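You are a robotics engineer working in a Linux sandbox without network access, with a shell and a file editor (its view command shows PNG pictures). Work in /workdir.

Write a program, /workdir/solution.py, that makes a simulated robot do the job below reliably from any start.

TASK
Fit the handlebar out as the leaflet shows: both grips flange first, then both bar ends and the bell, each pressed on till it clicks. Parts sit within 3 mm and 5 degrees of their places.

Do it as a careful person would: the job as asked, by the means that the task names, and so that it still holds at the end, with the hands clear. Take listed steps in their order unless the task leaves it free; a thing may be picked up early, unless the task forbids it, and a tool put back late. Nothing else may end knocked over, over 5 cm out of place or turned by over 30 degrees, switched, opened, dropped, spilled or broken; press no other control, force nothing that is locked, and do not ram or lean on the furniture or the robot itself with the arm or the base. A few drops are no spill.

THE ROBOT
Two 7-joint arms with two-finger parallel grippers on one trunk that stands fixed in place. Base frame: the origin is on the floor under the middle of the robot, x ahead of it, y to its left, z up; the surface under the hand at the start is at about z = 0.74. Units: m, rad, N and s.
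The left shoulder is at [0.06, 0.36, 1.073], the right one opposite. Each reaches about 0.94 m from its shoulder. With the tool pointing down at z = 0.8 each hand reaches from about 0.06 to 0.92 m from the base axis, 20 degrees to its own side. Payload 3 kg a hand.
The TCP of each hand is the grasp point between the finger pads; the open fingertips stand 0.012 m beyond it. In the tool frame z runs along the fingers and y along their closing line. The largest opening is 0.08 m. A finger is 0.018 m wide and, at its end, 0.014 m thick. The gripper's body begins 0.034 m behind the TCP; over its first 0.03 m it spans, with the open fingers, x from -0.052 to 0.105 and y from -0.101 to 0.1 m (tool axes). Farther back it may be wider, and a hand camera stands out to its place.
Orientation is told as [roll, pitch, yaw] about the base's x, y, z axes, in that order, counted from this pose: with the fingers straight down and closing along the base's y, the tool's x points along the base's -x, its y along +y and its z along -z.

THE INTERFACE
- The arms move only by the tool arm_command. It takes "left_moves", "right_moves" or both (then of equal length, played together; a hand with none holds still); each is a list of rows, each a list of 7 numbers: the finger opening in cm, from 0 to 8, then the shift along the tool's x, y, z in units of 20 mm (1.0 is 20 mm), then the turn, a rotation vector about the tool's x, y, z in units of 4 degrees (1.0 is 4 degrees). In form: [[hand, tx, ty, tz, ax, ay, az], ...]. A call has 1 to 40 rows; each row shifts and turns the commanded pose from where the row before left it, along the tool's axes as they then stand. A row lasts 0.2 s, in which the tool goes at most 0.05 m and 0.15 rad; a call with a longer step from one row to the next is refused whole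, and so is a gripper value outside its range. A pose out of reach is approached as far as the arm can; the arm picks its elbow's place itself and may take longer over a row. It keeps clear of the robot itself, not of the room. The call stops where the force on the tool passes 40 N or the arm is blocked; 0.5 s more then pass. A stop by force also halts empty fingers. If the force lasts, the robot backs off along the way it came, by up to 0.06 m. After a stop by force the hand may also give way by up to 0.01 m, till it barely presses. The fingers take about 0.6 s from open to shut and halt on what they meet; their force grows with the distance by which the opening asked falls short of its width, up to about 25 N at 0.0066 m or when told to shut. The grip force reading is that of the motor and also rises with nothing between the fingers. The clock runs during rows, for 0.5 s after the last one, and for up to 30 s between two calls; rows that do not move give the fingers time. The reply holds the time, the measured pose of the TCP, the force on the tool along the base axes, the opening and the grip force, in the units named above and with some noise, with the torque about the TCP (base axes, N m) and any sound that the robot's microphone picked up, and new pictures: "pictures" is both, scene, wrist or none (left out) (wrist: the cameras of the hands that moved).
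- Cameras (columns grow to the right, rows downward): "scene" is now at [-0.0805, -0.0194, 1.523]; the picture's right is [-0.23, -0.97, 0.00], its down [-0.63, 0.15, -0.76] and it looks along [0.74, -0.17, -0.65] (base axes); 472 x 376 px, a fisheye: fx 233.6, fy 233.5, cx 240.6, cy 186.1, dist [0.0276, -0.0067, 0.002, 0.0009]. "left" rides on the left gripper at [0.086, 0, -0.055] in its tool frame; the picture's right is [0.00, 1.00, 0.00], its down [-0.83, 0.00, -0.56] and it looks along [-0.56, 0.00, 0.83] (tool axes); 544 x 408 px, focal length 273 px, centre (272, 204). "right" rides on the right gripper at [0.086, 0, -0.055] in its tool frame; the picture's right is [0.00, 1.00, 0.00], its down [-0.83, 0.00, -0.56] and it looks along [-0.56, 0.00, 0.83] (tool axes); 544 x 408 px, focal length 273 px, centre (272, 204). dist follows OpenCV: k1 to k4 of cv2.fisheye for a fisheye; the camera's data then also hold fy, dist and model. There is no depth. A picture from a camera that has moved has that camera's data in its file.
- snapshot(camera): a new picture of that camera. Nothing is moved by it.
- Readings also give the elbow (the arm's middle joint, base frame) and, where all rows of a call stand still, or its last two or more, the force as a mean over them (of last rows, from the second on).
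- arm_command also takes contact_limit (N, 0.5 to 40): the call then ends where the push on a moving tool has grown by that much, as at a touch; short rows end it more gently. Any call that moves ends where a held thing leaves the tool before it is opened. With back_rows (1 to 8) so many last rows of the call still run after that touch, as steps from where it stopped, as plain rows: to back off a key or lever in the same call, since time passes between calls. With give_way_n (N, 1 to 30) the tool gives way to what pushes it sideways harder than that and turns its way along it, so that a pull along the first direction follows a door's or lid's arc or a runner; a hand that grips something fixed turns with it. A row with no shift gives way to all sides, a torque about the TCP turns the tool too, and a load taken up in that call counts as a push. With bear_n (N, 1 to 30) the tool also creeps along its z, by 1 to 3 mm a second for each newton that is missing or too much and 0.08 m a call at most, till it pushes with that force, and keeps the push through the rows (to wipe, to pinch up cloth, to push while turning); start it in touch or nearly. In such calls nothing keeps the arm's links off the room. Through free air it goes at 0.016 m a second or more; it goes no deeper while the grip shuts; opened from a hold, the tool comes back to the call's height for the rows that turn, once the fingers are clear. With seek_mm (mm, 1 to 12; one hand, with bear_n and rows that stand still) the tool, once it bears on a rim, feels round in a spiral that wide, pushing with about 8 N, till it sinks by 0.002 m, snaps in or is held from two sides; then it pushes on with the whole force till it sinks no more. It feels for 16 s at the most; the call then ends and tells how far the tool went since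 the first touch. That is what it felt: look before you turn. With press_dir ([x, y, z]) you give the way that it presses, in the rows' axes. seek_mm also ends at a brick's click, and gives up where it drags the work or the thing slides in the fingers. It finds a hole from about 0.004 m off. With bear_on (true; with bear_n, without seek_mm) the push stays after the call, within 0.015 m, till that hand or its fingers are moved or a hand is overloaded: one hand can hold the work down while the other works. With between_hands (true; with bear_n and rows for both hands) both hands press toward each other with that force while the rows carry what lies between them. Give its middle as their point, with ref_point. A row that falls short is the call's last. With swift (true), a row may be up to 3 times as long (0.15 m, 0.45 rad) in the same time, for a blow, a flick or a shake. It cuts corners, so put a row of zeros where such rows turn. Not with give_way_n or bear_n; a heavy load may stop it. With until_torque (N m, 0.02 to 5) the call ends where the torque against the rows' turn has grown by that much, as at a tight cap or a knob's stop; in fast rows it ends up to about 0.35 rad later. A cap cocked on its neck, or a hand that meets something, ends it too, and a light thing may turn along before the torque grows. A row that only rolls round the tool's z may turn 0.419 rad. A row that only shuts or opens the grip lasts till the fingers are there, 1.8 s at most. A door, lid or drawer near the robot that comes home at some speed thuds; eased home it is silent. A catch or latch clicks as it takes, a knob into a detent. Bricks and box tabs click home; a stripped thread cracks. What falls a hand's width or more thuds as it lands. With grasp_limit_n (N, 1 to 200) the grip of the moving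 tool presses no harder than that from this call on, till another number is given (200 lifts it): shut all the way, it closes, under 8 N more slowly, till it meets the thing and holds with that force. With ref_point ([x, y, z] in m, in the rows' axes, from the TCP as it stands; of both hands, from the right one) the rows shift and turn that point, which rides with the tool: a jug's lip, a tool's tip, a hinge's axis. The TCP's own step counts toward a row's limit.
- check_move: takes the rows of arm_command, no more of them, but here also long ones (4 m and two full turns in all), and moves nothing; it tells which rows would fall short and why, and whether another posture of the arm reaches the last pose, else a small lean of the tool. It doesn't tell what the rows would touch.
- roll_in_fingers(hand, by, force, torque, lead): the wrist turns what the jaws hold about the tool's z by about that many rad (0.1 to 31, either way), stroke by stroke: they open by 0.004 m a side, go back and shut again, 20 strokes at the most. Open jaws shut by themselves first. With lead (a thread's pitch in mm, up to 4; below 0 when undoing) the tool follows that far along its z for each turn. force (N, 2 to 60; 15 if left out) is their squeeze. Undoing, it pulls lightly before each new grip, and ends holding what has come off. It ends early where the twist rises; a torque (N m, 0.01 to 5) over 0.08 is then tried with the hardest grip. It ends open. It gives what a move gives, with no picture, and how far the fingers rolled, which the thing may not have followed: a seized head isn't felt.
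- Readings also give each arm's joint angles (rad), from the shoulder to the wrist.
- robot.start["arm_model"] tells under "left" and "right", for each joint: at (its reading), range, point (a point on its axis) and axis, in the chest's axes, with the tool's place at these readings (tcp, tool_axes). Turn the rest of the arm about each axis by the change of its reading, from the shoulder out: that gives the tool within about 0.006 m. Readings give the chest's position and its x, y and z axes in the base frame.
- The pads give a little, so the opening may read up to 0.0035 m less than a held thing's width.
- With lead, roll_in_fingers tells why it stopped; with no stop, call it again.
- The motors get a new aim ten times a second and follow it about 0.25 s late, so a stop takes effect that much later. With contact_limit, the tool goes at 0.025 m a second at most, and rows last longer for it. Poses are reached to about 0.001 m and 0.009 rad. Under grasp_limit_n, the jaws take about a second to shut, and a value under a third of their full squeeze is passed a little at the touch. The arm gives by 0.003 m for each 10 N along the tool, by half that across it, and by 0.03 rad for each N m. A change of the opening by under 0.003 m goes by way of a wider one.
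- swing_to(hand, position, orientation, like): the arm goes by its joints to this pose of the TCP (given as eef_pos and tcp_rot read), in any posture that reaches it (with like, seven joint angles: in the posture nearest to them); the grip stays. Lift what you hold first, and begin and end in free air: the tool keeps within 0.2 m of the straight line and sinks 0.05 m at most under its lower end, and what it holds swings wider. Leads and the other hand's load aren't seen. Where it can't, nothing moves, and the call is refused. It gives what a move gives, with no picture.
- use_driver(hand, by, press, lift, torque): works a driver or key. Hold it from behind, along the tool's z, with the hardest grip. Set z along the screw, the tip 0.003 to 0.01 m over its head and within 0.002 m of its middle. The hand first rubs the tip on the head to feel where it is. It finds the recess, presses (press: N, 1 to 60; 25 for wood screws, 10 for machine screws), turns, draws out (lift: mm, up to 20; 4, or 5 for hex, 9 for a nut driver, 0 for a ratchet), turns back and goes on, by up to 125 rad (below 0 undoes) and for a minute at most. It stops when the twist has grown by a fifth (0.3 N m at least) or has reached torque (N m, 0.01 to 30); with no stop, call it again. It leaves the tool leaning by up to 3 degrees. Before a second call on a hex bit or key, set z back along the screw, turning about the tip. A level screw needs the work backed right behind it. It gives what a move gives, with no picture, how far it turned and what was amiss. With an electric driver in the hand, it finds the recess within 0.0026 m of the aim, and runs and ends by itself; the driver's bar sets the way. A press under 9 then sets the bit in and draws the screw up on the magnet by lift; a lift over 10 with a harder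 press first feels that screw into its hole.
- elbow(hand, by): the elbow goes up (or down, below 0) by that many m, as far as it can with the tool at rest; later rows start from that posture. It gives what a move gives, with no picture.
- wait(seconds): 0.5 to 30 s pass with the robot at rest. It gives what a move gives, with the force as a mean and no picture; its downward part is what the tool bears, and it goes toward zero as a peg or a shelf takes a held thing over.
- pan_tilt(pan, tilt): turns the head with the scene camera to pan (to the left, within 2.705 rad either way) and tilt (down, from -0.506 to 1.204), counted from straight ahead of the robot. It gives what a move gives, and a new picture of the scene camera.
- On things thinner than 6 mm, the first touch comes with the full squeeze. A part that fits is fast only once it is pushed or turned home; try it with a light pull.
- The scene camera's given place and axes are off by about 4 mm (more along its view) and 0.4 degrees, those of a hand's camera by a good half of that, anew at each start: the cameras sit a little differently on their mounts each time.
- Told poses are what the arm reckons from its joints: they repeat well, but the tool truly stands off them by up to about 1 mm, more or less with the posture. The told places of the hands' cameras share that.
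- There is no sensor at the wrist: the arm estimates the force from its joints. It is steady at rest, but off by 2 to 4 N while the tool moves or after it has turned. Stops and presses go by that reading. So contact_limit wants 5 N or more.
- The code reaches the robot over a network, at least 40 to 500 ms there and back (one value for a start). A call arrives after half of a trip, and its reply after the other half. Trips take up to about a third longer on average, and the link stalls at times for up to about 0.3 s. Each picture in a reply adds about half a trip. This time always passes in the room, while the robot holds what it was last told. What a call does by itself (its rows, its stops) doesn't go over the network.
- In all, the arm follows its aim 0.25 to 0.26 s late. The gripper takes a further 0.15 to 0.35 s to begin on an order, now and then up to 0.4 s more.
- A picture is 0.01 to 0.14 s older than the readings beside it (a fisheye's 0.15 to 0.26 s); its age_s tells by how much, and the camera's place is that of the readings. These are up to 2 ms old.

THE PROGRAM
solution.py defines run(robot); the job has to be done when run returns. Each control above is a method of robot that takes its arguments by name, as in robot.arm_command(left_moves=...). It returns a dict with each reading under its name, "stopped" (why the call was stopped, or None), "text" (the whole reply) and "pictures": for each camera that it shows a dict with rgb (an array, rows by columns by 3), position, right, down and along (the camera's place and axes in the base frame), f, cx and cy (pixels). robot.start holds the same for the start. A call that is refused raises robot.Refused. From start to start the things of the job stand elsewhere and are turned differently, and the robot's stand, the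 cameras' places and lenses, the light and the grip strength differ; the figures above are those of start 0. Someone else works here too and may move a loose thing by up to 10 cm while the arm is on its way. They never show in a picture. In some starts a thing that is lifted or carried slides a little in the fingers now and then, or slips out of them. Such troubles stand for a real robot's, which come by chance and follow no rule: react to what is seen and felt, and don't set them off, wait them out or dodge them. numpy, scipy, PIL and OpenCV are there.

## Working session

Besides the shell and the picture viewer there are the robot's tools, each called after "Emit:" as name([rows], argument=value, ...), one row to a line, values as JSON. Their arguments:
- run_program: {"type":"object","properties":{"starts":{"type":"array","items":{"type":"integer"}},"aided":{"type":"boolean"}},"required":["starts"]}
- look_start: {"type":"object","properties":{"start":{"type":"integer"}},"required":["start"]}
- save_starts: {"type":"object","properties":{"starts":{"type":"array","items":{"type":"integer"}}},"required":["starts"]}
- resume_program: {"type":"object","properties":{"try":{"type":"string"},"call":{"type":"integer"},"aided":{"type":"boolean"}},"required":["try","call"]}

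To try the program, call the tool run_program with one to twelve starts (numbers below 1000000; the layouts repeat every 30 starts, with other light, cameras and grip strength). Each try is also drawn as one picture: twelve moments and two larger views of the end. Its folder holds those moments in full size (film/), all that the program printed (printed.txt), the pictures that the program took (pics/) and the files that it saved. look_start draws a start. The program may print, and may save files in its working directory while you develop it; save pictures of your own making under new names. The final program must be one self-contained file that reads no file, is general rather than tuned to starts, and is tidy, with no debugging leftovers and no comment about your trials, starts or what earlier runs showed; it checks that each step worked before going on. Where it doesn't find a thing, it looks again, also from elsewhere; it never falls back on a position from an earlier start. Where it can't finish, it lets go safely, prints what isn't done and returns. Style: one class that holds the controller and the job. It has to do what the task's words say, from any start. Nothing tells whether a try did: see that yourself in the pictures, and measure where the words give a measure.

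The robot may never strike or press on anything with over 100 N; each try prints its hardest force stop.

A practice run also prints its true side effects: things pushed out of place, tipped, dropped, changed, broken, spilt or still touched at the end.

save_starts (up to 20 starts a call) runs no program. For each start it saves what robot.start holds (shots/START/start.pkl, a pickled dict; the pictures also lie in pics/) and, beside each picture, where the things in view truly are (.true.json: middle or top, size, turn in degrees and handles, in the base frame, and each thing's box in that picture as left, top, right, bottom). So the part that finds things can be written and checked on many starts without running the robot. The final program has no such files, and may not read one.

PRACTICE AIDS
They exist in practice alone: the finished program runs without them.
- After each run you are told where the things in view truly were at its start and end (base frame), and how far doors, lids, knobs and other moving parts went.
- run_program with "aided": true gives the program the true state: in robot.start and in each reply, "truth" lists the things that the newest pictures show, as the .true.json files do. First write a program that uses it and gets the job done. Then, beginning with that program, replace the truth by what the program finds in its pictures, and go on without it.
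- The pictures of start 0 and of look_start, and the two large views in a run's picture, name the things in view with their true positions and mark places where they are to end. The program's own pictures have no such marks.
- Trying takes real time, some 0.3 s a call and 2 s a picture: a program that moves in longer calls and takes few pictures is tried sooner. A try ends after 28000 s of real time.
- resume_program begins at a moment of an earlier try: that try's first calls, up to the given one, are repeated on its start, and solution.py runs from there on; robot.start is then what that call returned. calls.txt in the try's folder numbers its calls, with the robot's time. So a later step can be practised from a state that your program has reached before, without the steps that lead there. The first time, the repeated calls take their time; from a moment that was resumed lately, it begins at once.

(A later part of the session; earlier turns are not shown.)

Emit:
run_program(starts=[3,4,5,6,8,9,10,14,18,23,25,26], aided=true)

```text
start 3: the program ran to its end; ended at 317 s after 153 calls; force stops 0; side effects: none; picture: runs/015_start3/film.png
truly, at the start (base frame, m): orange handlebar grip middle [0.586, 0.2, 0.775], turned -79.0 degrees; black bar end middle [0.586, 0.347, 0.775], turned -90.0 degrees; orange handlebar grip middle [0.586, -0.14, 0.775], turned -101.0 degrees; black bar end middle [0.586, -0.287, 0.775], turned -90.0 degrees; brass bell middle [0.534, 0.058, 0.768], turned -41.0 degrees; silver handlebar middle [0.726, 0.03, 0.828], turned -90.0 degrees
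truly, at the end (base frame, m): orange handlebar grip middle [0.725, 0.182, 0.877], turned 165.0 degrees; orange handlebar grip middle [0.727, -0.122, 0.877], turned 173.0 degrees; black bar end middle [0.727, -0.18, 0.877], turned 134.0 degrees; brass bell middle [0.726, 0.086, 0.911], turned -18.0 degrees
bell: the bell does not lie as it did
not done: []

start 4: the program ran to its end; ended at 350 s after 161 calls; force stops 0; side effects: none; picture: runs/015_start4/film.png
truly, at the start (base frame, m): orange handlebar grip middle [0.636, 0.1, 0.775], turned -74.0 degrees; black bar end middle [0.636, 0.247, 0.775], turned -90.0 degrees; orange handlebar grip middle [0.636, -0.24, 0.775], turned -105.0 degrees; black bar end middle [0.636, -0.387, 0.775], turned -90.0 degrees; brass bell middle [0.699, 0.134, 0.768], turned -40.0 degrees; silver handlebar middle [0.776, -0.07, 0.828], turned -90.0 degrees; handlebar kit board middle [0.716, -0.07, 0.766], turned -90.0 degrees
truly, at the end (base frame, m): orange handlebar grip middle [0.776, 0.082, 0.877], turned 6.0 degrees; orange handlebar grip middle [0.775, -0.222, 0.877], turned 178.0 degrees; black bar end middle [0.774, -0.279, 0.877], turned 2.0 degrees; brass bell middle [0.776, -0.014, 0.911], turned -60.0 degrees
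right grip: the grip does not come free
not done: []

start 5: the program ran to its end; ended at 356 s after 151 calls; force stops 0; side effects: none; picture: runs/015_start5/film.png
truly, at the start (base frame, m): orange handlebar grip middle [0.486, 0.15, 0.775], turned -74.0 degrees; black bar end middle [0.486, 0.298, 0.775], turned -90.0 degrees; orange handlebar grip middle [0.486, -0.19, 0.775], turned -105.0 degrees; black bar end middle [0.486, -0.337, 0.775], turned -90.0 degrees; brass bell middle [0.557, 0.159, 0.768], turned 25.0 degrees; silver handlebar middle [0.626, -0.02, 0.828], turned -90.0 degrees
truly, at the end (base frame, m): orange handlebar grip middle [0.624, 0.132, 0.877], turned 10.0 degrees; orange handlebar grip middle [0.627, -0.172, 0.877], turned 179.0 degrees; black bar end middle [0.628, -0.23, 0.877], turned 1.0 degrees; brass bell middle [0.625, 0.036, 0.911], turned -65.0 degrees; white axle bolt pack middle [0.546, 0.65, 0.751], turned -86.0 degrees
bell: the bell does not lie as it did
not done: []

start 6: the program ran to its end; ended at 352 s after 165 calls; force stops 0; side effects: none; picture: runs/015_start6/film.png
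truly, at the start (base frame, m): orange handlebar grip middle [0.586, 0.15, 0.775], turned -73.0 degrees; black bar end middle [0.586, 0.298, 0.775], turned -90.0 degrees; orange handlebar grip middle [0.586, -0.19, 0.775], turned -106.0 degrees; black bar end middle [0.586, -0.337, 0.775], turned -90.0 degrees; brass bell middle [0.663, 0.257, 0.768], turned -167.0 degrees; silver handlebar middle [0.726, -0.02, 0.828], turned -90.0 degrees; handlebar kit board middle [0.666, -0.02, 0.766], turned -90.0 degrees
truly, at the end (base frame, m): orange handlebar grip middle [0.726, 0.132, 0.877], turned 175.0 degrees; orange handlebar grip middle [0.726, -0.172, 0.877], turned 1.0 degrees; black bar end middle [0.726, -0.229, 0.877], turned -2.0 degrees; brass bell middle [0.726, 0.036, 0.911], turned 173.0 degrees
not done: []

start 8: the program ran to its end; ended at 398 s after 182 calls; force stops 0; side effects: none; picture: runs/015_start8/film.png
truly, at the start (base frame, m): orange handlebar grip middle [0.536, 0.25, 0.775], turned -74.0 degrees; black bar end middle [0.536, 0.397, 0.775], turned -90.0 degrees; orange handlebar grip middle [0.536, -0.09, 0.775], turned -106.0 degrees; black bar end middle [0.536, -0.237, 0.775], turned -90.0 degrees; brass bell middle [0.618, 0.229, 0.768], turned 174.0 degrees; silver handlebar middle [0.676, 0.08, 0.828], turned -90.0 degrees
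truly, at the end (base frame, m): orange handlebar grip middle [0.677, 0.232, 0.877], turned 178.0 degrees; orange handlebar grip middle [0.676, -0.072, 0.877], turned 180.0 degrees; black bar end middle [0.676, -0.131, 0.877], turned 82.0 degrees; brass bell middle [0.677, 0.136, 0.911], turned 93.0 degrees
left grip: the grip has slipped out of the fingers
right grip: the grip has slipped out of the fingers
not done: []

start 9: the program ran to its end; ended at 367 s after 178 calls; force stops 0; side effects: none; picture: runs/015_start9/film.png
truly, at the start (base frame, m): orange handlebar grip middle [0.486, 0.15, 0.775], turned -73.0 degrees; black bar end middle [0.486, 0.297, 0.775], turned -90.0 degrees; orange handlebar grip middle [0.486, -0.19, 0.775], turned -106.0 degrees; black bar end middle [0.486, -0.337, 0.775], turned -90.0 degrees; brass bell middle [0.584, 0.219, 0.768], turned -29.0 degrees; silver handlebar middle [0.626, -0.02, 0.828], turned -90.0 degrees; handlebar kit board middle [0.566, -0.02, 0.766], turned -90.0 degrees
truly, at the end (base frame, m): orange handlebar grip middle [0.626, 0.132, 0.877], turned 17.0 degrees; orange handlebar grip middle [0.626, -0.172, 0.877], turned 2.0 degrees; black bar end middle [0.625, -0.231, 0.877], turned 1.0 degrees; brass bell middle [0.626, 0.036, 0.911], turned -159.0 degrees; white axle bolt pack middle [0.546, 0.65, 0.751], turned -86.0 degrees
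bell: the bell has slipped out of the fingers
not done: []

start 10: the program ran to its end; ended at 453 s after 196 calls; force stops 0; side effects: none; picture: runs/015_start10/film.png
truly, at the start (base frame, m): orange handlebar grip middle [0.486, 0.05, 0.775], turned -80.0 degrees; black bar end middle [0.486, 0.197, 0.775], turned -90.0 degrees; orange handlebar grip middle [0.486, -0.29, 0.775], turned -100.0 degrees; black bar end middle [0.486, -0.437, 0.775], turned -90.0 degrees; brass bell middle [0.409, 0.002, 0.768], turned 121.0 degrees; silver handlebar middle [0.626, -0.12, 0.828], turned -90.0 degrees; handlebar kit board middle [0.566, -0.12, 0.766], turned -90.0 degrees
truly, at the end (base frame, m): orange handlebar grip middle [0.626, 0.032, 0.877], turned 173.0 degrees; black bar end middle [0.627, 0.09, 0.877], turned 29.0 degrees; orange handlebar grip middle [0.625, -0.272, 0.877], turned 4.0 degrees; black bar end middle [0.625, -0.33, 0.877], turned 5.0 degrees; brass bell middle [0.626, -0.064, 0.911], turned 100.0 degrees; white axle bolt pack middle [0.546, 0.55, 0.751], turned -86.0 degrees; silver handlebar middle [0.626, -0.12, 0.828], turned -90.0 degrees; paste pot middle [0.726, 0.415, 0.761], turned -100.0 degrees; handlebar kit board middle [0.566, -0.12, 0.766], turned -90.0 degrees
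left bar end: the bar end is not seen clearly in the fingers
left bar end: the bar end is not seen clearly in the fingers
not done: []

start 14: the program ran to its end; ended at 404 s after 203 calls; force stops 0; side effects: none; picture: runs/015_start14/film.png
truly, at the start (base frame, m): orange handlebar grip middle [0.536, 0.15, 0.775], turned -73.0 degrees; black bar end middle [0.536, 0.297, 0.775], turned -90.0 degrees; orange handlebar grip middle [0.536, -0.19, 0.775], turned -106.0 degrees; black bar end middle [0.536, -0.337, 0.775], turned -90.0 degrees; brass bell middle [0.621, 0.079, 0.768], turned -105.0 degrees; silver handlebar middle [0.676, -0.02, 0.828], turned -90.0 degrees; handlebar kit board middle [0.616, -0.02, 0.766], turned -90.0 degrees
truly, at the end (base frame, m): orange handlebar grip middle [0.676, 0.131, 0.877], turned 173.0 degrees; orange handlebar grip middle [0.676, -0.173, 0.877], turned 0.0 degrees; black bar end middle [0.676, -0.231, 0.877], turned 105.0 degrees; brass bell middle [0.676, 0.035, 0.911], turned -145.0 degrees; white axle bolt pack middle [0.596, 0.65, 0.751], turned -86.0 degrees
not done: []

start 18: the program ran to its end; ended at 923 s after 300 calls; force stops 0; side effects: none; picture: runs/015_start18/film.png
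truly, at the start (base frame, m): orange handlebar grip middle [0.636, 0.05, 0.775], turned -76.0 degrees; black bar end middle [0.636, 0.198, 0.775], turned -90.0 degrees; orange handlebar grip middle [0.636, -0.29, 0.775], turned -104.0 degrees; black bar end middle [0.636, -0.437, 0.775], turned -90.0 degrees; brass bell middle [0.665, -0.077, 0.768], turned 75.0 degrees; silver handlebar middle [0.776, -0.12, 0.828], turned -90.0 degrees
truly, at the end (base frame, m): orange handlebar grip middle [0.776, 0.032, 0.877], turned 180.0 degrees; orange handlebar grip middle [0.775, -0.272, 0.877], turned 1.0 degrees; black bar end middle [0.775, -0.33, 0.877], turned 1.0 degrees; brass bell middle [0.632, -0.022, 0.768], turned -93.0 degrees
bell: the bell has slipped out of the fingers
bell: the bell has slipped out of the fingers
bell: no bell is to be seen
bell: no bell is to be seen
bell: no bell is to be seen
bell: no bell is to be seen
bell: no bell is to be seen
bell: no bell is to be seen
bell: no bell is to be seen
bell: no bell is to be seen
bell: no bell is to be seen
bell: no bell is to be seen
giving up on the bell
not done: ['bell']

start 23: the program ran to its end; ended at 388 s after 169 calls; force stops 0; side effects: none; picture: runs/015_start23/film.png
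truly, at the start (base frame, m): orange handlebar grip middle [0.586, 0.2, 0.775], turned -24.0 degrees; black bar end middle [0.586, 0.348, 0.775], turned -90.0 degrees; orange handlebar grip middle [0.586, -0.14, 0.775], turned -152.0 degrees; black bar end middle [0.586, -0.287, 0.775], turned -90.0 degrees; brass bell middle [0.488, 0.275, 0.761], turned 13.0 degrees; silver handlebar middle [0.726, 0.03, 0.828], turned -90.0 degrees
truly, at the end (base frame, m): orange handlebar grip middle [0.727, 0.182, 0.877], turned 2.0 degrees; orange handlebar grip middle [0.725, -0.122, 0.877], turned 73.0 degrees; brass bell middle [0.726, 0.086, 0.911], turned -36.0 degrees
bell: the hand met something beside the bell
bell: the bell does not lie as it did
not done: []

start 25: the program ran to its end; ended at 313 s after 150 calls; force stops 0; side effects: none; picture: runs/015_start25/film.png
truly, at the start (base frame, m): orange handlebar grip middle [0.636, 0.05, 0.775], turned -74.0 degrees; black bar end middle [0.636, 0.198, 0.775], turned -90.0 degrees; orange handlebar grip middle [0.636, -0.29, 0.775], turned -105.0 degrees; black bar end middle [0.636, -0.437, 0.775], turned -90.0 degrees; brass bell middle [0.7, -0.039, 0.768], turned -175.0 degrees; silver handlebar middle [0.776, -0.12, 0.828], turned -90.0 degrees; handlebar kit board middle [0.716, -0.12, 0.766], turned -90.0 degrees
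truly, at the end (base frame, m): orange handlebar grip middle [0.776, 0.032, 0.877], turned 180.0 degrees; black bar end middle [0.775, 0.09, 0.877], turned 173.0 degrees; orange handlebar grip middle [0.775, -0.272, 0.877], turned 2.0 degrees; black bar end middle [0.775, -0.329, 0.877], turned 0.0 degrees; brass bell middle [0.775, -0.064, 0.911], turned -145.0 degrees; white axle bolt pack middle [0.696, 0.55, 0.751], turned -86.0 degrees
not done: []

start 26: the program ran to its end; ended at 291 s after 137 calls; force stops 0; side effects: none; picture: runs/015_start26/film.png
truly, at the start (base frame, m): orange handlebar grip middle [0.486, 0.2, 0.775], turned -74.0 degrees; black bar end middle [0.486, 0.347, 0.775], turned -90.0 degrees; orange handlebar grip middle [0.486, -0.14, 0.775], turned -106.0 degrees; black bar end middle [0.486, -0.287, 0.775], turned -90.0 degrees; brass bell middle [0.566, 0.078, 0.768], turned 28.0 degrees; silver handlebar middle [0.626, 0.03, 0.828], turned -90.0 degrees; handlebar kit board middle [0.566, 0.03, 0.766], turned -90.0 degrees
truly, at the end (base frame, m): orange handlebar grip middle [0.624, 0.182, 0.877], turned 165.0 degrees; orange handlebar grip middle [0.628, -0.122, 0.877], turned 58.0 degrees; black bar end middle [0.628, -0.18, 0.877], turned 180.0 degrees; brass bell middle [0.625, 0.086, 0.911], turned -22.0 degrees; grease pot middle [0.726, -0.505, 0.762], turned -100.0 degrees; white axle bolt pack middle [0.546, 0.7, 0.751], turned -86.0 degrees
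not done: []
```

```bash
cd /workdir; ls; cat mk.sh; cat dev/sum.sh; wc -l src/*.py; ls runs | tail -20
```

```text
dev
mk.sh
pics
runs
shots
solution.py
src
start0
tmp
#!/bin/sh
cd /workdir/src
if [ "$1" = clean ]; then cat vision.py job.py > ../solution.py; else cat vision.py job.py shim.py > ../solution.py; fi
python -c "import ast;ast.parse(open('/workdir/solution.py').read())" && wc -l ../solution.py
#!/bin/sh
for r in /workdir/runs/$1_*; do echo "== $(basename $r)"; grep -E "^>>|stopped|thud|short|fast=False|done=False|RELAY|none T" $r/log.txt | grep -v "n2[78] L10.*TOUCH" | cut -c1-${2:-170}; done
  617 src/job.py
   63 src/shim.py
  411 src/vision.py
 1091 total
011_start2
011_start23
011_start25
011_start4
011_start7
012_start2
013_start2
014_start2
015_start10
015_start14
015_start18
015_start23
015_start25
015_start26
015_start3
015_start4
015_start5
015_start6
015_start8
015_start9
```

```bash
cd /workdir; cat src/vision.py
```

```text
"""Fits out a handlebar: both grips, then both bar ends, then the bell, each pressed on till it clicks.

The parts and the bar are bodies of revolution. Their outlines are fitted to the pictures of the hand
cameras, which gives the pose of a part where it lies, its pose in the fingers and the pose of the bar.
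"""
import re
from itertools import product
from types import SimpleNamespace as Record

import cv2
import numpy as np
from scipy.spatial.transform import Rotation

MM = 0.001
DEGREE = np.pi / 180
X, Y, Z = np.eye(3)
DOWN = np.diag([-1.0, 1.0, -1.0])
PRESS = 24  # N, the most that a part is pressed on with


# Poses

def unit(v):
    return v / np.maximum(np.linalg.norm(v, axis=-1, keepdims=True), 1e-12)


def turn(vector):
    return Rotation.from_rotvec(vector).as_matrix()


def angle(a, b):
    return np.arccos(np.clip(unit(a) @ unit(b), -1, 1))


def frame(axis, hint=Z):
    """The rotation whose z is axis and whose x is as near to hint as can be."""
    z = unit(axis)
    x = hint - z * (hint @ z)
    x = unit(x if np.linalg.norm(x) > 0.05 else X - z * z[0])
    return np.column_stack([x, np.cross(z, x), z])


def pose(p, R):
    return Record(p=np.array(p, float), R=np.array(R, float))


def chain(a, b):
    return pose(a.p + a.R @ b.p, a.R @ b.R)


def inverse(a):
    return pose(-a.R.T @ a.p, a.R.T)


def shifted(a, offset):
    return pose(a.p + offset, a.R)


# The kit. Sizes are in mm; a part's z is the way it is pressed on.

def lathe(profile, rims=(), origin=(0, 0, 0), axis=Z):
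    """A body of revolution: its profile and the circular edges that show, as (height, radius)."""
    return Record(profile=np.array(profile, float) * MM, rims=np.array(rims, float).reshape(-1, 2) * MM,
                  at=pose(np.array(origin) * MM, frame(axis)))


def ring(start, end, radius):
    return lathe([(start, radius), (end, radius)], list(product((start, end), (radius, 11.14))), axis=Y)


def hsv(image):
    return cv2.cvtColor(image / 255, cv2.COLOR_RGB2HSV).transpose(2, 0, 1)


def orange(image):
    hue, saturation, value = hsv(image)
    return np.float32((hue > 5) & (hue < 28) & (saturation > 0.62) & (value > 0.15))


def brass(image):
    hue, saturation, value = hsv(image)
    return np.float32((hue > 30) & (hue < 60) & (saturation > 0.6) & (value > 0.15))


def black(image):
    return -1.5 * np.log(np.clip(image.max(2), 35, 130) / 130)


def white(image):
    _, saturation, value = hsv(image)
    return np.clip(4 * (value - 0.35), 0, 1) * (saturation < 0.33)


def slate(image):
    _, saturation, value = hsv(image)
    return np.float32((saturation < 0.25) & (value < 0.55))


BAR = [lathe([(-211.7, 11.14), (211.7, 11.14)], list(product((-211.7, 211.7), (11.14, 8.9))), axis=Y),
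       ring(-92.1, -87.5, 14.19), ring(87.5, 92.1, 14.19), ring(-23.9, 23.9, 16.15), ring(48.2, 64, 13.24),
       lathe([(8, 8.9), (17.3, 8.9), (17.3, 4.05), (26.8, 4.05)], [(17.3, 8.9), (17.3, 4.05), (26.8, 4.05)],
             origin=(0, 56.1, 0)),
       lathe([(-85, 14.9), (-12, 14.9)])]
BAR_HEIGHT = 125 * MM
STEM = 110 * MM  # from the bar down to where it rocks in its socket
SOCKET_HEIGHT = 20 * MM
# The socket and the cradles on the board: x and y from the bar's foot, and the three sizes.
FIXTURES = [(0, 0, 57, 57, 41), (-140, 170, 31, 84, 12), (-140, -170, 31, 84, 12), (-140, 320, 31, 26, 12),
            (-140, -320, 31, 26, 12)]

# holds: where along its z a part is gripped to be fitted; spare_holds also serve to lay it down anew.
# rests: how it can lie on a level surface, as (degrees of its z from straight up, height of its origin).
# marks: circles on its surface, as (height, radius, whether they are of the part's colour).
GRIP = Record(
    name='grip', colour=orange, length=120 * MM, width=31.7 * MM, middle=0.0, tip=60 * MM, travel=120 * MM,
    holds=(0, -15, 15, -30, 30), spare_holds=(-45, 45),
    rests=[(88, 17.9), (0, 60), (180, 60)],
    marks=[(-40, 15.85, True), (0, 15.85, True), (40, 15.85, True)],
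    model=[lathe([(-59.95, 15.85), (55.9, 15.85), (55.9, 19.85), (59.95, 19.85)],
                 [(-59.95, 15.85), (-59.95, 11.1), (55.9, 19.85), (59.95, 19.85)])])
BAR_END = Record(
    name='bar end', colour=black, length=31 * MM, width=31.4 * MM, middle=0.0, tip=18 * MM, travel=18 * MM,
    holds=(-10.5,), spare_holds=(-6, -2, 1),
    rests=[(90, 15.7), (117, 13.9), (0, 13.2), (180, 18)], marks=[],
    model=[lathe([(-13.15, 13.78), (-11.1, 15.69), (0, 15.69), (0, 8.52), (16.55, 8.52), (18.02, 7.04)],
                 [(-13.15, 13.78), (-11.1, 15.69), (0, 15.69), (16.55, 8.52), (18.02, 7.04)])])
BELL = Record(
    name='bell', colour=brass, length=40 * MM, width=39.8 * MM, middle=-18 * MM, tip=0.0, travel=9.5 * MM,
    holds=(-14, -17), spare_holds=(-10, -6),
    rests=[(180, 0), (150, 8.5), (106, 16.2), (90, 19.9), (60, 27), (20, 32)],
    marks=[(-30.5, 11.4, True), (-24.7, 17.7, True), (-14, 19.92, True), (-0.5, 8, False), (-0.5, 13, False)],
    model=[lathe([(-34.2, 3), (-33.2, 3), (-32.2, 7.5), (-30.5, 11.4), (-27.9, 15), (-24.7, 17.7), (-21.1, 19.4),
                  (-17.5, 19.92), (-10.6, 19.92), (-10.6, 17.1), (-0.5, 17.1)],
                 [(-34.2, 3), (-10.6, 19.92), (-0.5, 17.1)])])


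# Outlines of models, and what hides them

def cones(model, at):
    """A model as rows of cone sections: base, axis, length and the two radii."""
    rows = []
    for piece in model:
        here = chain(at, piece.at)
        axis = here.R[:, 2]
        rows += [[*(here.p + s0 * axis), *axis, s1 - s0, r0, r1]
                 for (s0, r0), (s1, r1) in zip(piece.profile[:-1], piece.profile[1:]) if s1 > s0]
    return np.array(rows)


def finger_cones(tool, gap):
    rows, y = [], gap / 2 / MM
    for side, (a, b, radius) in product((-1, 1), (((0, y - 1, 1.5), (0, y + 17, 1.5), 13),
                                                  ((0, y + 11, -4), (0, y + 26, -30), 13),
                                                  ((0, y + 8, -36), (0, y + 40, -36), 16))):
        a, b = (tool.p + tool.R @ (np.array(v) * [MM, side * MM, MM]) for v in (a, b))
        rows.append([*a, *unit(b - a), np.linalg.norm(b - a), radius * MM, radius * MM])
    return np.array(rows)


def hidden(points, eye, solids, margin=0.15 * MM):
    """For each point, whether the line from it to the eye passes through one of the cones."""
    base, axis, length, r0, r1 = solids[:, :3], solids[:, 3:6], *solids[:, 6:].T
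    q, d = points[:, None] - base, (eye - points)[:, None]
    s, ds = (q * axis).sum(2), (d * axis).sum(2)
    ds = np.where(abs(ds) < 1e-9, 1e-9, ds)
    ends = np.sort([-s / ds, (length - s) / ds], axis=0)
    t0 = np.maximum(ends[0], 3 * margin / np.linalg.norm(d, axis=2))
    t1 = np.minimum(ends[1], 1)
    slope = (r1 - r0) / length
    r, dr = r0 - margin + slope * s, slope * ds
    a = (d * d).sum(2) - ds ** 2 - dr ** 2
    b = (q * d).sum(2) - s * ds - r * dr
    c = (q * q).sum(2) - s ** 2 - r ** 2
    deepest = np.clip(-b / np.maximum(a, 1e-12), t0, t1)
    least = np.min([(a * t + 2 * b) * t + c for t in (t0, t1, deepest)], axis=0)
    return ((t1 > t0) & (least < 0)).any(1)


def outline(model, at, eye, spacing):
    """Points on the rims and the silhouette of a model, and their tangents."""
    found = []
    for piece in model:
        here = chain(at, piece.at)
        e = here.R.T @ (eye - here.p)
        rise, flare = np.diff(piece.profile, axis=0).T
        s, r = piece.profile[:-1].T
        # A strip of the surface faces the eye within this angle of the eye's bearing.
        facing = np.arccos(np.clip((r * rise + flare * (e[2] - s))
                                   / np.maximum(np.hypot(e[0], e[1]) * rise, 1e-12), -1, 1))
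        runs = [(rim, rim, 0, np.pi) for rim in piece.rims]
        runs += [(a, b, limb, limb) for a, b, limb in zip(piece.profile, piece.profile[1:], facing) if 0 < limb < np.pi]
        runs += [(corner, corner, one, other) for corner, one, other in zip(piece.profile[1:], facing, facing[1:])
                 if one != other and not (piece.rims == corner).all(1).any()]
        for (a, b, first, last), side in product(runs, (-1, 1)):
            count = round((np.linalg.norm(b - a) + a[1] * abs(last - first)) / spacing)
            t = (np.arange(count)[:, None] + 0.5) / max(count, 1)
            around = np.arctan2(e[1], e[0]) + side * (first + t * (last - first))
            out = np.cos(around) * X + np.sin(around) * Y
            height, radius = np.hsplit(a + t * (b - a), 2)
            tangents = out @ [Y, -X, 0 * Z] if first != last else unit((b - a)[0] * Z + (b - a)[1] * out)
            found.append((here.p + (radius * out + height * Z) @ here.R.T, tangents @ here.R.T))
    return [np.concatenate(column) for column in zip(*found)]


def pad_edges(gap):
    """Points on the finger pads' edges in the tool frame, their tangents and outward directions."""
    rows = []
    for side in (-1, 1):
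        back, shank = side * (gap / 2 / MM + 9.44), side * (gap / 2 / MM + 8.15)
        rows += [((9.1, back, -3.8), (9.1, back, 7.5), (0, side, 0)),
                 ((6.1, shank, -5.8), (-5.9, shank, -5.8), (0, side, 0)),
                 ((9.1, back - 2 * side, 9.5), (9.1, back - 7 * side, 9.5), (0, 0, 1)),
                 ((-7.9, back - side, -5.8), (-7.9, back - 6 * side, -5.8), (-1, 0, 0))]
    a, b, out = np.repeat(np.array(rows), 12, axis=0).transpose(1, 0, 2)
    t = np.tile(np.linspace(0, 1, 12), len(rows))[:, None]
    return (a + t * (b - a)) * MM, unit(b - a), out


# Pictures. A view holds an image, its camera and the cones that block its sight.

WIDE = (8, 6, 4, 3, 2, 1.5, 1.5)  # how many pixels far edges are sought, round by round
NARROW = (3, 3, 2, 2, 1.5, 1.5)


def project(view, points):
    q = (points - view.camera.p) @ view.camera.R
    return view.centre + view.f * q[..., :2] / np.maximum(q[..., 2:], 1e-3)


def in_picture(view, pixels):
    return ((pixels > 3) & (pixels < np.array(view.image.shape[1::-1]) - 4)).all(-1)


def sample(image, pixels):
    return cv2.remap(image, np.float32(pixels), None, cv2.INTER_LINEAR, borderMode=cv2.BORDER_REPLICATE)


def normals(view, points, tangents):
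    return unit((project(view, points + 1e-4 * tangents) - project(view, points))[:, ::-1] * [1, -1])


def seen_outline(model, at, view, spacing):
    """The outline points that the view can see, and their normals in the picture."""
    points, tangents = outline(model, at, view.camera.p, spacing)
    keep = in_picture(view, project(view, points))
    keep[keep] = ~hidden(points[keep], view.camera.p, np.vstack([cones(model, at), view.blocks]))
    return points[keep], normals(view, points[keep], tangents[keep])


def nearest_edges(image, pixels, n, reach):
    """Along each normal, the offset in pixels to the best colour edge within reach, and its contrast."""
    offsets = np.arange(-reach - 1.5, reach + 1.6, 0.5)
    line = pixels[:, None] + offsets[:, None] * n[:, None]
    beside = (n[:, ::-1] * [1, -1])[:, None]
    profile = sum(sample(image, line + k * beside) for k in (-1, 0, 1)) / 3
    jump = np.sqrt(((profile[:, 4:] - profile[:, :-4]) ** 2).mean(2))
    offsets = offsets[3:-3]
    left, middle, right = jump[:, :-2], jump[:, 1:-1], jump[:, 2:]
    merit = np.sqrt(middle) * ((middle >= left) & (middle > right)) * np.exp(-0.5 * (offsets / reach) ** 2)
    best = np.arange(len(n)), merit.argmax(1)
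    fine = 0.25 * (right[best] - left[best]) / np.maximum(2 * middle[best] - left[best] - right[best], 1e-6)
    offset = offsets[best[1]] + np.clip(fine, -0.25, 0.25)
    edge = pixels[:, None] + offset[:, None, None] * n[:, None]
    askew = np.sqrt(((sample(image, edge + beside) - sample(image, edge - beside)) ** 2).mean((1, 2)))
    return offset, middle[best] * (merit[best] > 0) * (askew < 0.6 * middle[best] + 2)


def jacobian(view, points, n, pivot):
    """How far the points move along their normals, in pixels, for a shift and a turn about the pivot."""
    q = (points - view.camera.p) @ view.camera.R
    slope = np.column_stack([n, -(n * q[:, :2]).sum(1) / q[:, 2]]) * view.f / q[:, 2:] @ view.camera.R.T
    return np.hstack([slope, np.cross(points - pivot, slope)])


def robust_step(J, miss, weight, spread, drift, scale):
    """The shift and turn that best undo the misses, heedless of outliers and held back by the spread."""
    prior, step = np.diag(np.repeat(spread, 3) ** -2.0), np.zeros(6)
    for widen in (4, 2, 1.4, 1, 1):
        w = weight / (1 + ((miss - J @ step) / (scale * widen)) ** 2) ** 2 / (2 * scale) ** 2
        step = np.linalg.solve(J.T * w @ J + prior, J.T @ (w * miss) - prior @ drift)
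    return step


def nudged(at, step):
    return pose(at.p + step[:3], turn(step[3:]) @ at.R)


def calibrate(view, tool, gap):
    """Moves the view's camera to where the open finger pads show it to be; gives the share of edges that agree."""
    points, tangents, out = (v @ tool.R.T for v in pad_edges(gap))
    points = points + tool.p
    pixels, n = project(view, points), normals(view, points, tangents)
    n *= np.sign(((project(view, points + MM * out) - pixels) * n).sum(1))[:, None]
    shifts = np.mgrid[-30:31, -30:31].reshape(2, -1, 1).transpose(1, 2, 0)
    shade = np.log(view.image.mean(2) + 10)
    for pad in np.split(np.arange(len(points)), 2):
        moved = pixels[pad] + shifts
        contrast = sample(shade, moved + 2 * n[pad]) - sample(shade, moved - 2 * n[pad])
        pixels[pad] += shifts[np.clip(contrast, -1, 0.6).mean(1).argmax()]
    drift = np.zeros(6)
    for reach in (3, 3, 2, 1.5):
        offset, contrast = nearest_edges(view.image, pixels, n, reach)
        miss = ((pixels - project(view, points)) * n).sum(1) + offset
        step = robust_step(-jacobian(view, points, n, view.camera.p), miss, np.clip(contrast / 30, 0, 1),
                           (2.5 * MM, 0.004), drift, max(0.4, np.median(abs(miss)) / 2))
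        drift += step
        view.camera = nudged(view.camera, step)
        pixels = project(view, points)
    return np.mean(abs(miss) < 0.8)


def matches(model, at, view, reach):
    """For the outline of a model: its jacobian, and the offset and contrast of the picture's edges near it."""
    pixel = np.linalg.norm(at.p - view.camera.p) / view.f
    points, n = seen_outline(model, at, view, np.clip(3 * pixel, MM, 3 * MM))
    if not len(points):
        return np.zeros((0, 6)), np.zeros(0), np.zeros(0)
    offset, contrast = nearest_edges(view.image, project(view, points), n, reach)
    depth = (points - view.camera.p) @ view.camera.R[:, 2]
    beyond = points + n @ view.camera.R.T[:2] * ((offset + 2 * np.sign(offset)) * depth / view.f)[:, None]
    own = ~hidden(beyond, view.camera.p, view.blocks)
    return jacobian(view, points, n, at.p)[own], offset[own], contrast[own]


def refine(model, guess, views, spread=(0.02, 0.5), reaches=WIDE):
    """The pose near guess whose outline lies on the views' edges, with the share that does as its score."""
    at, drift = pose(guess.p, guess.R), np.zeros(6)
    for reach in reaches:
        J, miss, contrast = map(np.concatenate, zip(*(matches(model, at, view, reach) for view in views)))
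        if len(miss) < 20:
            return Record(p=guess.p, R=guess.R, score=0.0)
        step = robust_step(J, miss, np.clip(contrast / 12, 0, 1) ** 2, spread, drift, max(0.5, reach / 3))
        drift += step
        at = nudged(at, step)
    at.score = np.mean((abs(miss - J @ step) < 0.8) * np.clip(contrast / 6, 0, 1))
    return at


def best_fit(model, guesses, views, spread):
    return max((refine(model, guess, views, spread, reaches) for guess, reaches in product(guesses, (WIDE, NARROW))),
               key=lambda fit: fit.score)


def colour_match(part, at, view):
    """1 where the part's marks have the colours they should in the view, down to 0 where none has."""
    if not part.marks:
        return 1.0
    around = np.arange(16) * np.pi / 8
    points = at.p + MM * np.array([(radius * np.cos(a), radius * np.sin(a), height)
                                   for height, radius, _ in part.marks for a in around]) @ at.R.T
    right = (part.colour(sample(view.image, project(view, points)[None]))[0] > 0.5) == np.repeat(
        [mark[2] for mark in part.marks], len(around))
    seen = ~hidden(points, view.camera.p, np.vstack([cones(part.model, at), view.blocks]))
    return min((right[seen].sum() + 1) / (0.6 * seen.sum() + 1), 1)


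def locate(model, guesses, view, radius, grain, plane=(X, Y), spread=(0.01, 0.3), judge=lambda at: 1):
    """Slides each guess about in a plane over the picture's edges, refines the likeliest and gives the best."""
    steps = np.arange(-(radius // grain), radius // grain + 1) * grain
    shifts = np.array(list(product(steps, steps))) @ np.array(plane)
    width = max(1.0, 0.7 * grain * view.f / np.linalg.norm(guesses[0].p - view.camera.p))
    image = cv2.GaussianBlur(view.image, (0, 0), width / 2)
    ranked = []
    for guess in guesses:
        points, n = seen_outline(model, guess, view, 2 * grain)
        if len(points) >= 10:
            pixels = project(view, points + shifts[:, None])
            contrast = abs(sample(image, pixels + width * n) - sample(image, pixels - width * n)).mean(2)
            merit = (contrast / (contrast + 15)).mean(1)
            best = shifted(guess, shifts[merit.argmax()])
            ranked.append((merit.max() * judge(best), best))
    ranked.sort(key=lambda entry: -entry[0])
    reaches = np.maximum(np.array([3, 2, 1.5, 1, 0.5, 0, 0]) * width, 1.5).round(1)
    fits = [refine(model, guess, [view], spread, reaches) for _, guess in ranked[:6]]
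    for fit in fits:
        fit.score *= judge(fit)
    return max(fits, key=lambda fit: fit.score, default=Record(p=guesses[0].p, R=guesses[0].R, score=0.0))


def blobs(view, colour, height, size):
    """Places on a level plane where the view shows a patch of that colour and size; those on the board first."""
    cell = 2.5 * MM
    x, y = np.mgrid[0.15:1.1:cell, -0.9:0.9:cell]
    points = np.dstack([x, y, np.full_like(x, height)])
    pixels = project(view, points)
    plan = cv2.morphologyEx(sample(colour(view.image), pixels), cv2.MORPH_TOPHAT, np.ones((35, 35)))
    plan = cv2.GaussianBlur(plan * in_picture(view, pixels), (0, 0), size / 4 / cell)
    peaks = (plan == cv2.dilate(plan, np.ones((15, 15)))) & (plan > 0.2)
    board = cv2.blur(sample(slate(view.image), pixels), (61, 61))
    points = points[peaks][np.argsort(-(plan * (board + 0.1))[peaks])]
    return points[~hidden(points, view.camera.p, view.blocks)]


def locate_lying(part, guesses, view, radius, grain):
    """Locates a loose part, with a doubt going to the way it usually lies."""
    def judge(at):
        usual = abs(angle(at.R[:, 2], Z) / DEGREE - part.rests[0][0]) < 10
        return colour_match(part, at, view) * (1 if usual else 0.92)

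    return locate(part.model, guesses, view, radius, grain, judge=judge)


def resting_poses(part, place, floor):
    """The ways a part can lie on the floor with its middle over a place."""
    poses = []
    for tilt, height in part.rests:
        count = 1 + int(2 * np.pi * np.sin(tilt * DEGREE) * part.length / (12 * MM))
        for yaw in np.arange(count) * 2 * np.pi / count:
            R = turn(yaw * Z) @ turn(tilt * DEGREE * Y)
            poses.append(pose([*(place - part.middle * R[:, 2])[:2], floor + height * MM], R))
    return poses
```

```bash
cd /workdir; sed -n 1,330p src/job.py
```

```text
# The hand and the arm

PAD = 3 * MM  # from the TCP to the middle of the pads


def hand_boxes(opening):
    """The hand as columns that reach up from a least height over the TCP: x range, y range, height (mm)."""
    y = opening / 2 / MM
    fingers = [(-10, 10, y, y + 14, -11), (-11, 11, y, y + 20, 10), (-11, 11, y, y + 28, 22)]
    mirrored = [(x0, x1, -y1, -y0, h) for x0, x1, y0, y1, h in fingers]
    body = [(-24, 24, -104, 104, 34), (-53, -24, -25, 25, 44), (24, 112, -20, 20, 48), (-46, 46, -46, 92, 100),
            (-55, 55, -55, 55, 140)]
    return np.array(fingers + mirrored + body) * MM


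def clearance(tool, opening, obstacles, floor):
    """The least distance from the hand, or its way in along the fingers, to the obstacle points and the floor."""
    boxes = hand_boxes(opening)
    x, y, z = ((obstacles - tool.p) @ tool.R).T[:, :, None]
    apart = np.array([np.maximum(boxes[:, 0] - x, x - boxes[:, 1]), np.maximum(boxes[:, 2] - y, y - boxes[:, 3]),
                      z + boxes[:, 4]])
    distance = np.linalg.norm(np.maximum(apart, 0), axis=0) + np.minimum(apart.max(0), 0)
    lowest = min((boxes[:, [i, j, 4]] * [1, 1, -1] @ tool.R[2]).min() for i in (0, 1) for j in (2, 3))
    return min(distance.min(), 3 * (tool.p[2] + lowest - floor))


def crowding(room):
    """A cost for the room that is left round the hand."""
    return np.inf if room < -2 * MM else (max(10 * MM - room, 0) / (4 * MM)) ** 2


def surface(model, at):
    """Points spread over the surface of a model."""
    points = []
    for row in cones(model, at):
        axes, (length, r0, r1) = frame(row[3:6]), row[6:]
        t, around = (grid.reshape(-1, 1) for grid in np.meshgrid(
            np.linspace(0, 1, 2 + int(length / (8 * MM))), np.arange(12) * np.pi / 6))
        out = np.cos(around) * X + np.sin(around) * Y
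        points.append(row[:3] + ((r0 + t * (r1 - r0)) * out + t * length * Z) @ axes.T)
    return np.vstack(points)


def underside(part, axis):
    """How far a part with its z along that axis reaches below its origin."""
    return (part.model[0].profile @ [-axis[2], np.hypot(*axis[:2])]).max()


def block(x, y, *size):
    """Points spread through a box that stands on the plane z = 0."""
    xs, ys, zs = (np.linspace(-0.5, 0.5, 2 + side // 8) * side for side in size)
    return np.array(list(product(x + xs, y + ys, zs - zs[0]))) * MM


def shoulder(side):
    return np.array([0.06, 0.36 * side, 1.073])


def stretch(side, tool):
    """The distance from the shoulder to the wrist."""
    arm = tool.p - 0.207 * tool.R[:, 2] - shoulder(side)
    return np.linalg.norm(arm - 0.088 * unit(arm - tool.R[:, 2] * (arm @ tool.R[:, 2])))


def within_reach(side, tool, limit, lean=0):
    """The tool leant by up to so many degrees, then drawn toward the shoulder, till the stretch is within limit."""
    inward = unit((shoulder(side) - tool.p) * [1, 1, 0])
    while stretch(side, tool) > limit:
        lean -= 2
        tool = (pose(tool.p, turn(2 * DEGREE * np.cross(Z, inward)) @ tool.R) if lean >= 0
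                else shifted(tool, 5 * MM * inward))
    return tool


def heading(side, tool):
    """The tool's yaw, counted the way round that the last joint allows, and how far it is off mid-range."""
    R, arm = tool.R @ DOWN, tool.p - shoulder(side)
    middle = np.arctan2(arm[1], arm[0]) - side * 42 * DEGREE
    off = (np.arctan2(R[1, 0] - R[0, 1], R[0, 0] + R[1, 1]) - middle + np.pi) % (2 * np.pi) - np.pi
    return middle + off, off


def awkwardness(side, tool):
    """A cost for a tool pose: little for an upright hand in easy reach, infinite for one that can't be had."""
    lean, reach, twist = angle(tool.R[:, 2], -Z), stretch(side, tool), abs(heading(side, tool)[1])
    if lean > 50 * DEGREE or not 0.25 < reach < 0.708 or twist > 168 * DEGREE:
        return np.inf
    return (lean / (20 * DEGREE)) ** 2 + (twist / (130 * DEGREE)) ** 4 + (max(reach - 0.67, 0) / 0.025) ** 2


def route(side, start, goal, stride):
    """The poses of even steps from start to goal."""
    yaws = [heading(side, at)[0] for at in (start, goal)]
    leans = [turn(-yaw * Z) @ at.R for yaw, at in zip(yaws, (start, goal))]
    change = Rotation.from_matrix(leans[1] @ leans[0].T).as_rotvec()
    count = 1 + int(max(np.linalg.norm(goal.p - start.p) / stride - 0.01,
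                        (abs(yaws[1] - yaws[0]) + np.linalg.norm(change)) / 0.13))
    return [pose(start.p + t * (goal.p - start.p),
                 turn((yaws[0] + t * (yaws[1] - yaws[0])) * Z) @ turn(t * change) @ leans[0])
            for t in np.arange(1, count + 1) / count]


def backed(tool, distance):
    return shifted(tool, -distance * tool.R[:, 2])


def tool_for(target, held, closing):
    """The tool pose that brings a held part onto the target, with the fingers closing along about that line."""
    R = frame(target.R[:, 2], closing) @ frame(held.R[:, 2], Y).T
    return pose(target.p - R @ held.p, R)


def tools_round(target, held):
    """The tool poses all round the target's axis that bring a held part onto it."""
    axes = frame(target.R[:, 2])
    return [tool_for(target, held, axes @ [np.sin(swing), np.cos(swing), 0]) for swing in np.arange(36) * np.pi / 18]


def site(name, part, place, axis):
    """A place on the bar. Its tool is the pose in which a hand last pressed a part on there."""
    return Record(name=name, part=part, seat=pose(np.array(place) * MM, frame(axis)), hand=None, tool=None,
                  fast=False, done=False)


class Setback(Exception):
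    """A step did not work out."""


class Fitter:
    """Controls both arms and does the job."""

    def __init__(self, robot):
        self.robot, self.reading = robot, robot.start
        self.hands = [Record(name=name, side=side, opening=0.08, mount=None, part=None, held=None, docked=False)
                      for name, side in (('left', 1), ('right', -1))]
        for hand in self.hands:
            hand.aim = self.tool(hand)
        self.sites = [site('left grip', GRIP, (0, 151.6, 0), -Y), site('right grip', GRIP, (0, -151.6, 0), Y),
                      site('left bar end', BAR_END, (0, 213.2, 0), -Y),
                      site('right bar end', BAR_END, (0, -213.2, 0), Y), site('bell', BELL, (0, 56.1, 17.9), -Z)]
        self.bar = None
        self.floor = 0.752
        self.loose = []
        self.bumps = []
        self.clicked = False

    # Moving

    def tool(self, hand):
        R = Rotation.from_euler('xyz', self.reading[hand.name + '_tcp_rot']).as_matrix()
        return pose(self.reading[hand.name + '_eef_pos'], R @ DOWN)

    def gap(self, hand):
        return self.reading[hand.name + '_finger_gap']

    def resistance(self, hand, direction):
        return -np.array(self.reading[hand.name + '_wrist_force']) @ direction

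    @staticmethod
    def rows(hand, path):
        steps = [chain(inverse(a), b) for a, b in zip([hand.aim] + path, path)]
        return {hand.name + '_moves': [
            [100 * hand.opening, *(step.p / 0.02).tolist(),
             *(Rotation.from_matrix(step.R).as_rotvec() / (4 * DEGREE)).tolist()] for step in steps]}

    def move(self, hand, *goals, stride=0.03, rest=0, pictures='none', **limit):
        """Moves through the goals. With a contact_limit, tells whether it got there; any other stop is a setback."""
        path = [step for a, b in zip((hand.aim,) + goals, goals) for step in route(hand.side, a, b, stride)]
        path += [path[-1] if path else hand.aim] * rest
        while path:
            leg, path = path[:40], path[40:]
            self.reading = self.robot.arm_command(**self.rows(hand, leg), **limit,
                                                  pictures='none' if path else pictures)
            self.clicked |= bool(re.search(r'heard:.*(snap|click)', self.reading['text']))
            stopped, tool = self.reading['stopped'], self.tool(hand)
            touched = bool(stopped) and "row's line" in stopped
            if touched:
                way = unit(leg[-1].p - hand.aim.p)
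                hand.aim = pose(hand.aim.p + (tool.p - hand.aim.p) @ way * way, leg[-1].R)
            else:
                hand.aim = tool if stopped or np.linalg.norm(tool.p - leg[-1].p) > 25 * MM else leg[-1]
            if hand.part and self.gap(hand) < 5 * MM:
                raise Setback(f'the {hand.part.name} has slipped out of the fingers')
            if touched:
                return False
            if stopped:
                raise Setback(f'the {hand.name} arm {stopped}')
        return True

    def feel(self, hand, goal, stride=4 * MM, limit=8):
        """Goes straight to the goal unless it is stopped twice at the same place; tells whether it got there."""
        stop = None
        while not self.move(hand, goal, stride=stride, contact_limit=limit):
            if stop and np.linalg.norm(hand.aim.p - stop.p) < 3 * MM:
                return False
            stop = hand.aim
        return True

    def settle(self, hand, goal):
        """Moves to a pose in free air and takes out what the arm still misses it by."""
        self.move(hand, goal, stride=0.015)
        for _ in range(3):
            miss = goal.p - self.tool(hand).p
            if np.linalg.norm(miss) < 1.1 * MM:
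                break
            self.move(hand, shifted(hand.aim, 0.7 * miss))

    def set_fingers(self, hand, opening):
        hand.opening = opening
        self.move(hand, rest=4)

    def aloft(self, tool):
        """The pose drawn back along the fingers till it is clear over the bar."""
        height = self.floor + BAR_HEIGHT + 75 * MM
        return backed(tool, max(height - tool.p[2], 0) / max(-tool.R[2, 2], 0.5))

    def travel(self, hand, goal, **options):
        """Goes up, across and down to the goal, with the other hand out of the way."""
        self.make_way(hand)
        self.move(hand, self.aloft(hand.aim), self.aloft(goal), goal, **options)

    def make_way(self, hand):
        self.park(self.hands[hand is self.hands[0]])

    def park(self, hand):
        goal = pose([0.4, 0.4 * hand.side, self.floor + 0.3], DOWN)
        if np.linalg.norm(hand.aim.p - goal.p) > 0.02:
            self.move(hand, self.aloft(hand.aim), goal)

    def reaches(self, hand, *goals):
        self.make_way(hand)
        path = [step for a, b in zip((hand.aim,) + goals, goals) for step in route(hand.side, a, b, 0.3)[::-6][::-1]]
        return 'short' not in self.robot.check_move(**self.rows(hand, path))['text']

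    # Seeing

    def view(self, hand):
        """The hand camera's picture in the last reading."""
        shot, tool = self.reading['pictures'][hand.name], self.tool(hand)
        told = pose(shot['position'], np.column_stack([shot['right'], shot['down'], shot['along']]))
        fingers = finger_cones(tool, self.gap(hand))
        return Record(image=np.float32(shot['rgb']), camera=chain(tool, hand.mount) if hand.mount else told,
                      f=shot['f'], centre=np.array([shot['cx'], shot['cy']]) - 0.5, tool=tool, fingers=fingers,
                      blocks=fingers)

    def look(self, hand, *goals):
        self.move(hand, *goals, rest=1, pictures='wrist')
        return self.view(hand)

    def look_from(self, hand, tool):
        self.travel(hand, tool, rest=1, pictures='wrist')
        return self.view(hand)

    def calibrate_camera(self, hand):
        """Learns how the camera sits on its mount from where it sees the open fingers."""
        for nearer in (0, 0.1, 0.2):
            view = self.look(hand, pose([0.6 - nearer, 0.2 * hand.side, self.floor + 0.36], turn(0.25 * Y) @ DOWN))
            if calibrate(view, view.tool, self.gap(hand)) > 0.75:
                hand.mount = chain(inverse(view.tool), view.camera)
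                return view
        raise Setback(f'the {hand.name} camera does not show the fingers clearly')

    def assembly(self):
        """The model of the bar with the parts that are on it."""
        return BAR + [Record(profile=piece.profile, rims=piece.rims, at=chain(place.seat, piece.at))
                      for place in self.sites if place.done for piece in place.part.model]

    def find_bar(self, views):
        for view in views:
            for place in blobs(view, white, self.floor + SOCKET_HEIGHT, 55 * MM)[:3]:
                guesses = [pose(place + (BAR_HEIGHT - SOCKET_HEIGHT) * Z, turn(yaw * DEGREE * Z))
                           for yaw in range(-44, 45, 2)]
                found = locate(BAR, guesses, view, 36 * MM, 3 * MM, spread=(0.01, 0.05))
                if found.score > 0.6:
                    fits = [refine(BAR, pose(found.p, found.R @ turn(yaw * Z)), [view], (0.01, 0.05), (2, 1.5))
                            for yaw in (0, np.pi)]
                    self.bar = max(fits, key=lambda fit: fit.score)
                    self.floor = self.bar.p[2] - BAR_HEIGHT
                    return
        raise Setback('the handlebar is not to be seen')

    def sightings(self, part, view):
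        """The loose parts of this kind that a view shows; they are noted as well."""
        view.blocks = np.vstack([view.fingers, cones(self.assembly(), self.bar)])
        places = blobs(view, part.colour, self.floor + 18 * MM, part.length)
        local = (places - self.bar.p) @ self.bar.R
        places = places[(places[:, 0] < self.bar.p[0] + 0.18) & (abs(local[:, :2]).max(1) > 35 * MM)]
        fits = [locate_lying(part, resting_poses(part, place, self.floor + 2 * MM), view, part.length / 3,
                             part.length / 30 + 0.5 * MM) for place in places[:3]]
        fits = sorted((fit for fit in fits if fit.score > 0.5), key=lambda fit: fit.score)
        for fit in fits:
            fit.part = part
            self.loose = [other for other in self.loose
                          if other.part is not part or np.linalg.norm(other.p - fit.p) > 30 * MM] + [fit]
        return fits

    def survey(self, views):
        self.loose = []
        for part, view in product((GRIP, BELL, BAR_END), views):
            self.sightings(part, view)

    def overlook(self, hand, place, height, yaw=0.0):
        """A tool pose in reach from which the camera looks down on a place."""
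        return within_reach(hand.side, pose([*place[:2], self.floor + height], turn(yaw * Z) @ DOWN), 0.69)

    def look_about(self, sweep):
        """Views of the whole board, from other places in each sweep."""
        x, y, yaw = ((-0.15, 0.2, 0), (-0.28, 0.3, 0), (-0.05, 0.3, -90))[sweep]
        return [self.look_from(hand, self.overlook(hand, self.bar.p + [x, y * hand.side, 0], 0.33,
                                                   yaw * DEGREE * hand.side)) for hand in self.hands]

    def find(self, place):
        """A close look at the loose part that is to go to a site."""
        part, seat = place.part, chain(self.bar, place.seat)
        for sweep in range(4):
            if sweep:
                self.survey(self.look_about(sweep - 1))
            known = [other for other in self.loose if other.part is part]
            for other in sorted(known, key=lambda other: abs(other.p[1] - seat.p[1]) - other.score):
                hand = self.hands[int(other.p[1] < min(self.bar.p[1], 0) - 0.03)]
                yaw = (0, 0, -50, -100)[sweep] * DEGREE * hand.side
                view = self.look_from(hand, self.overlook(hand, other.p, 0.205, yaw))
                self.loose = [thing for thing in self.loose if thing is not other]
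                fits = [fit for fit in self.sightings(part, view) if fit.score > 0.58]
                if fits:
                    return min(fits, key=lambda fit: np.linalg.norm(fit.p - other.p) - fit.score)
        raise Setback(f'no {part.name} is to be seen')
```

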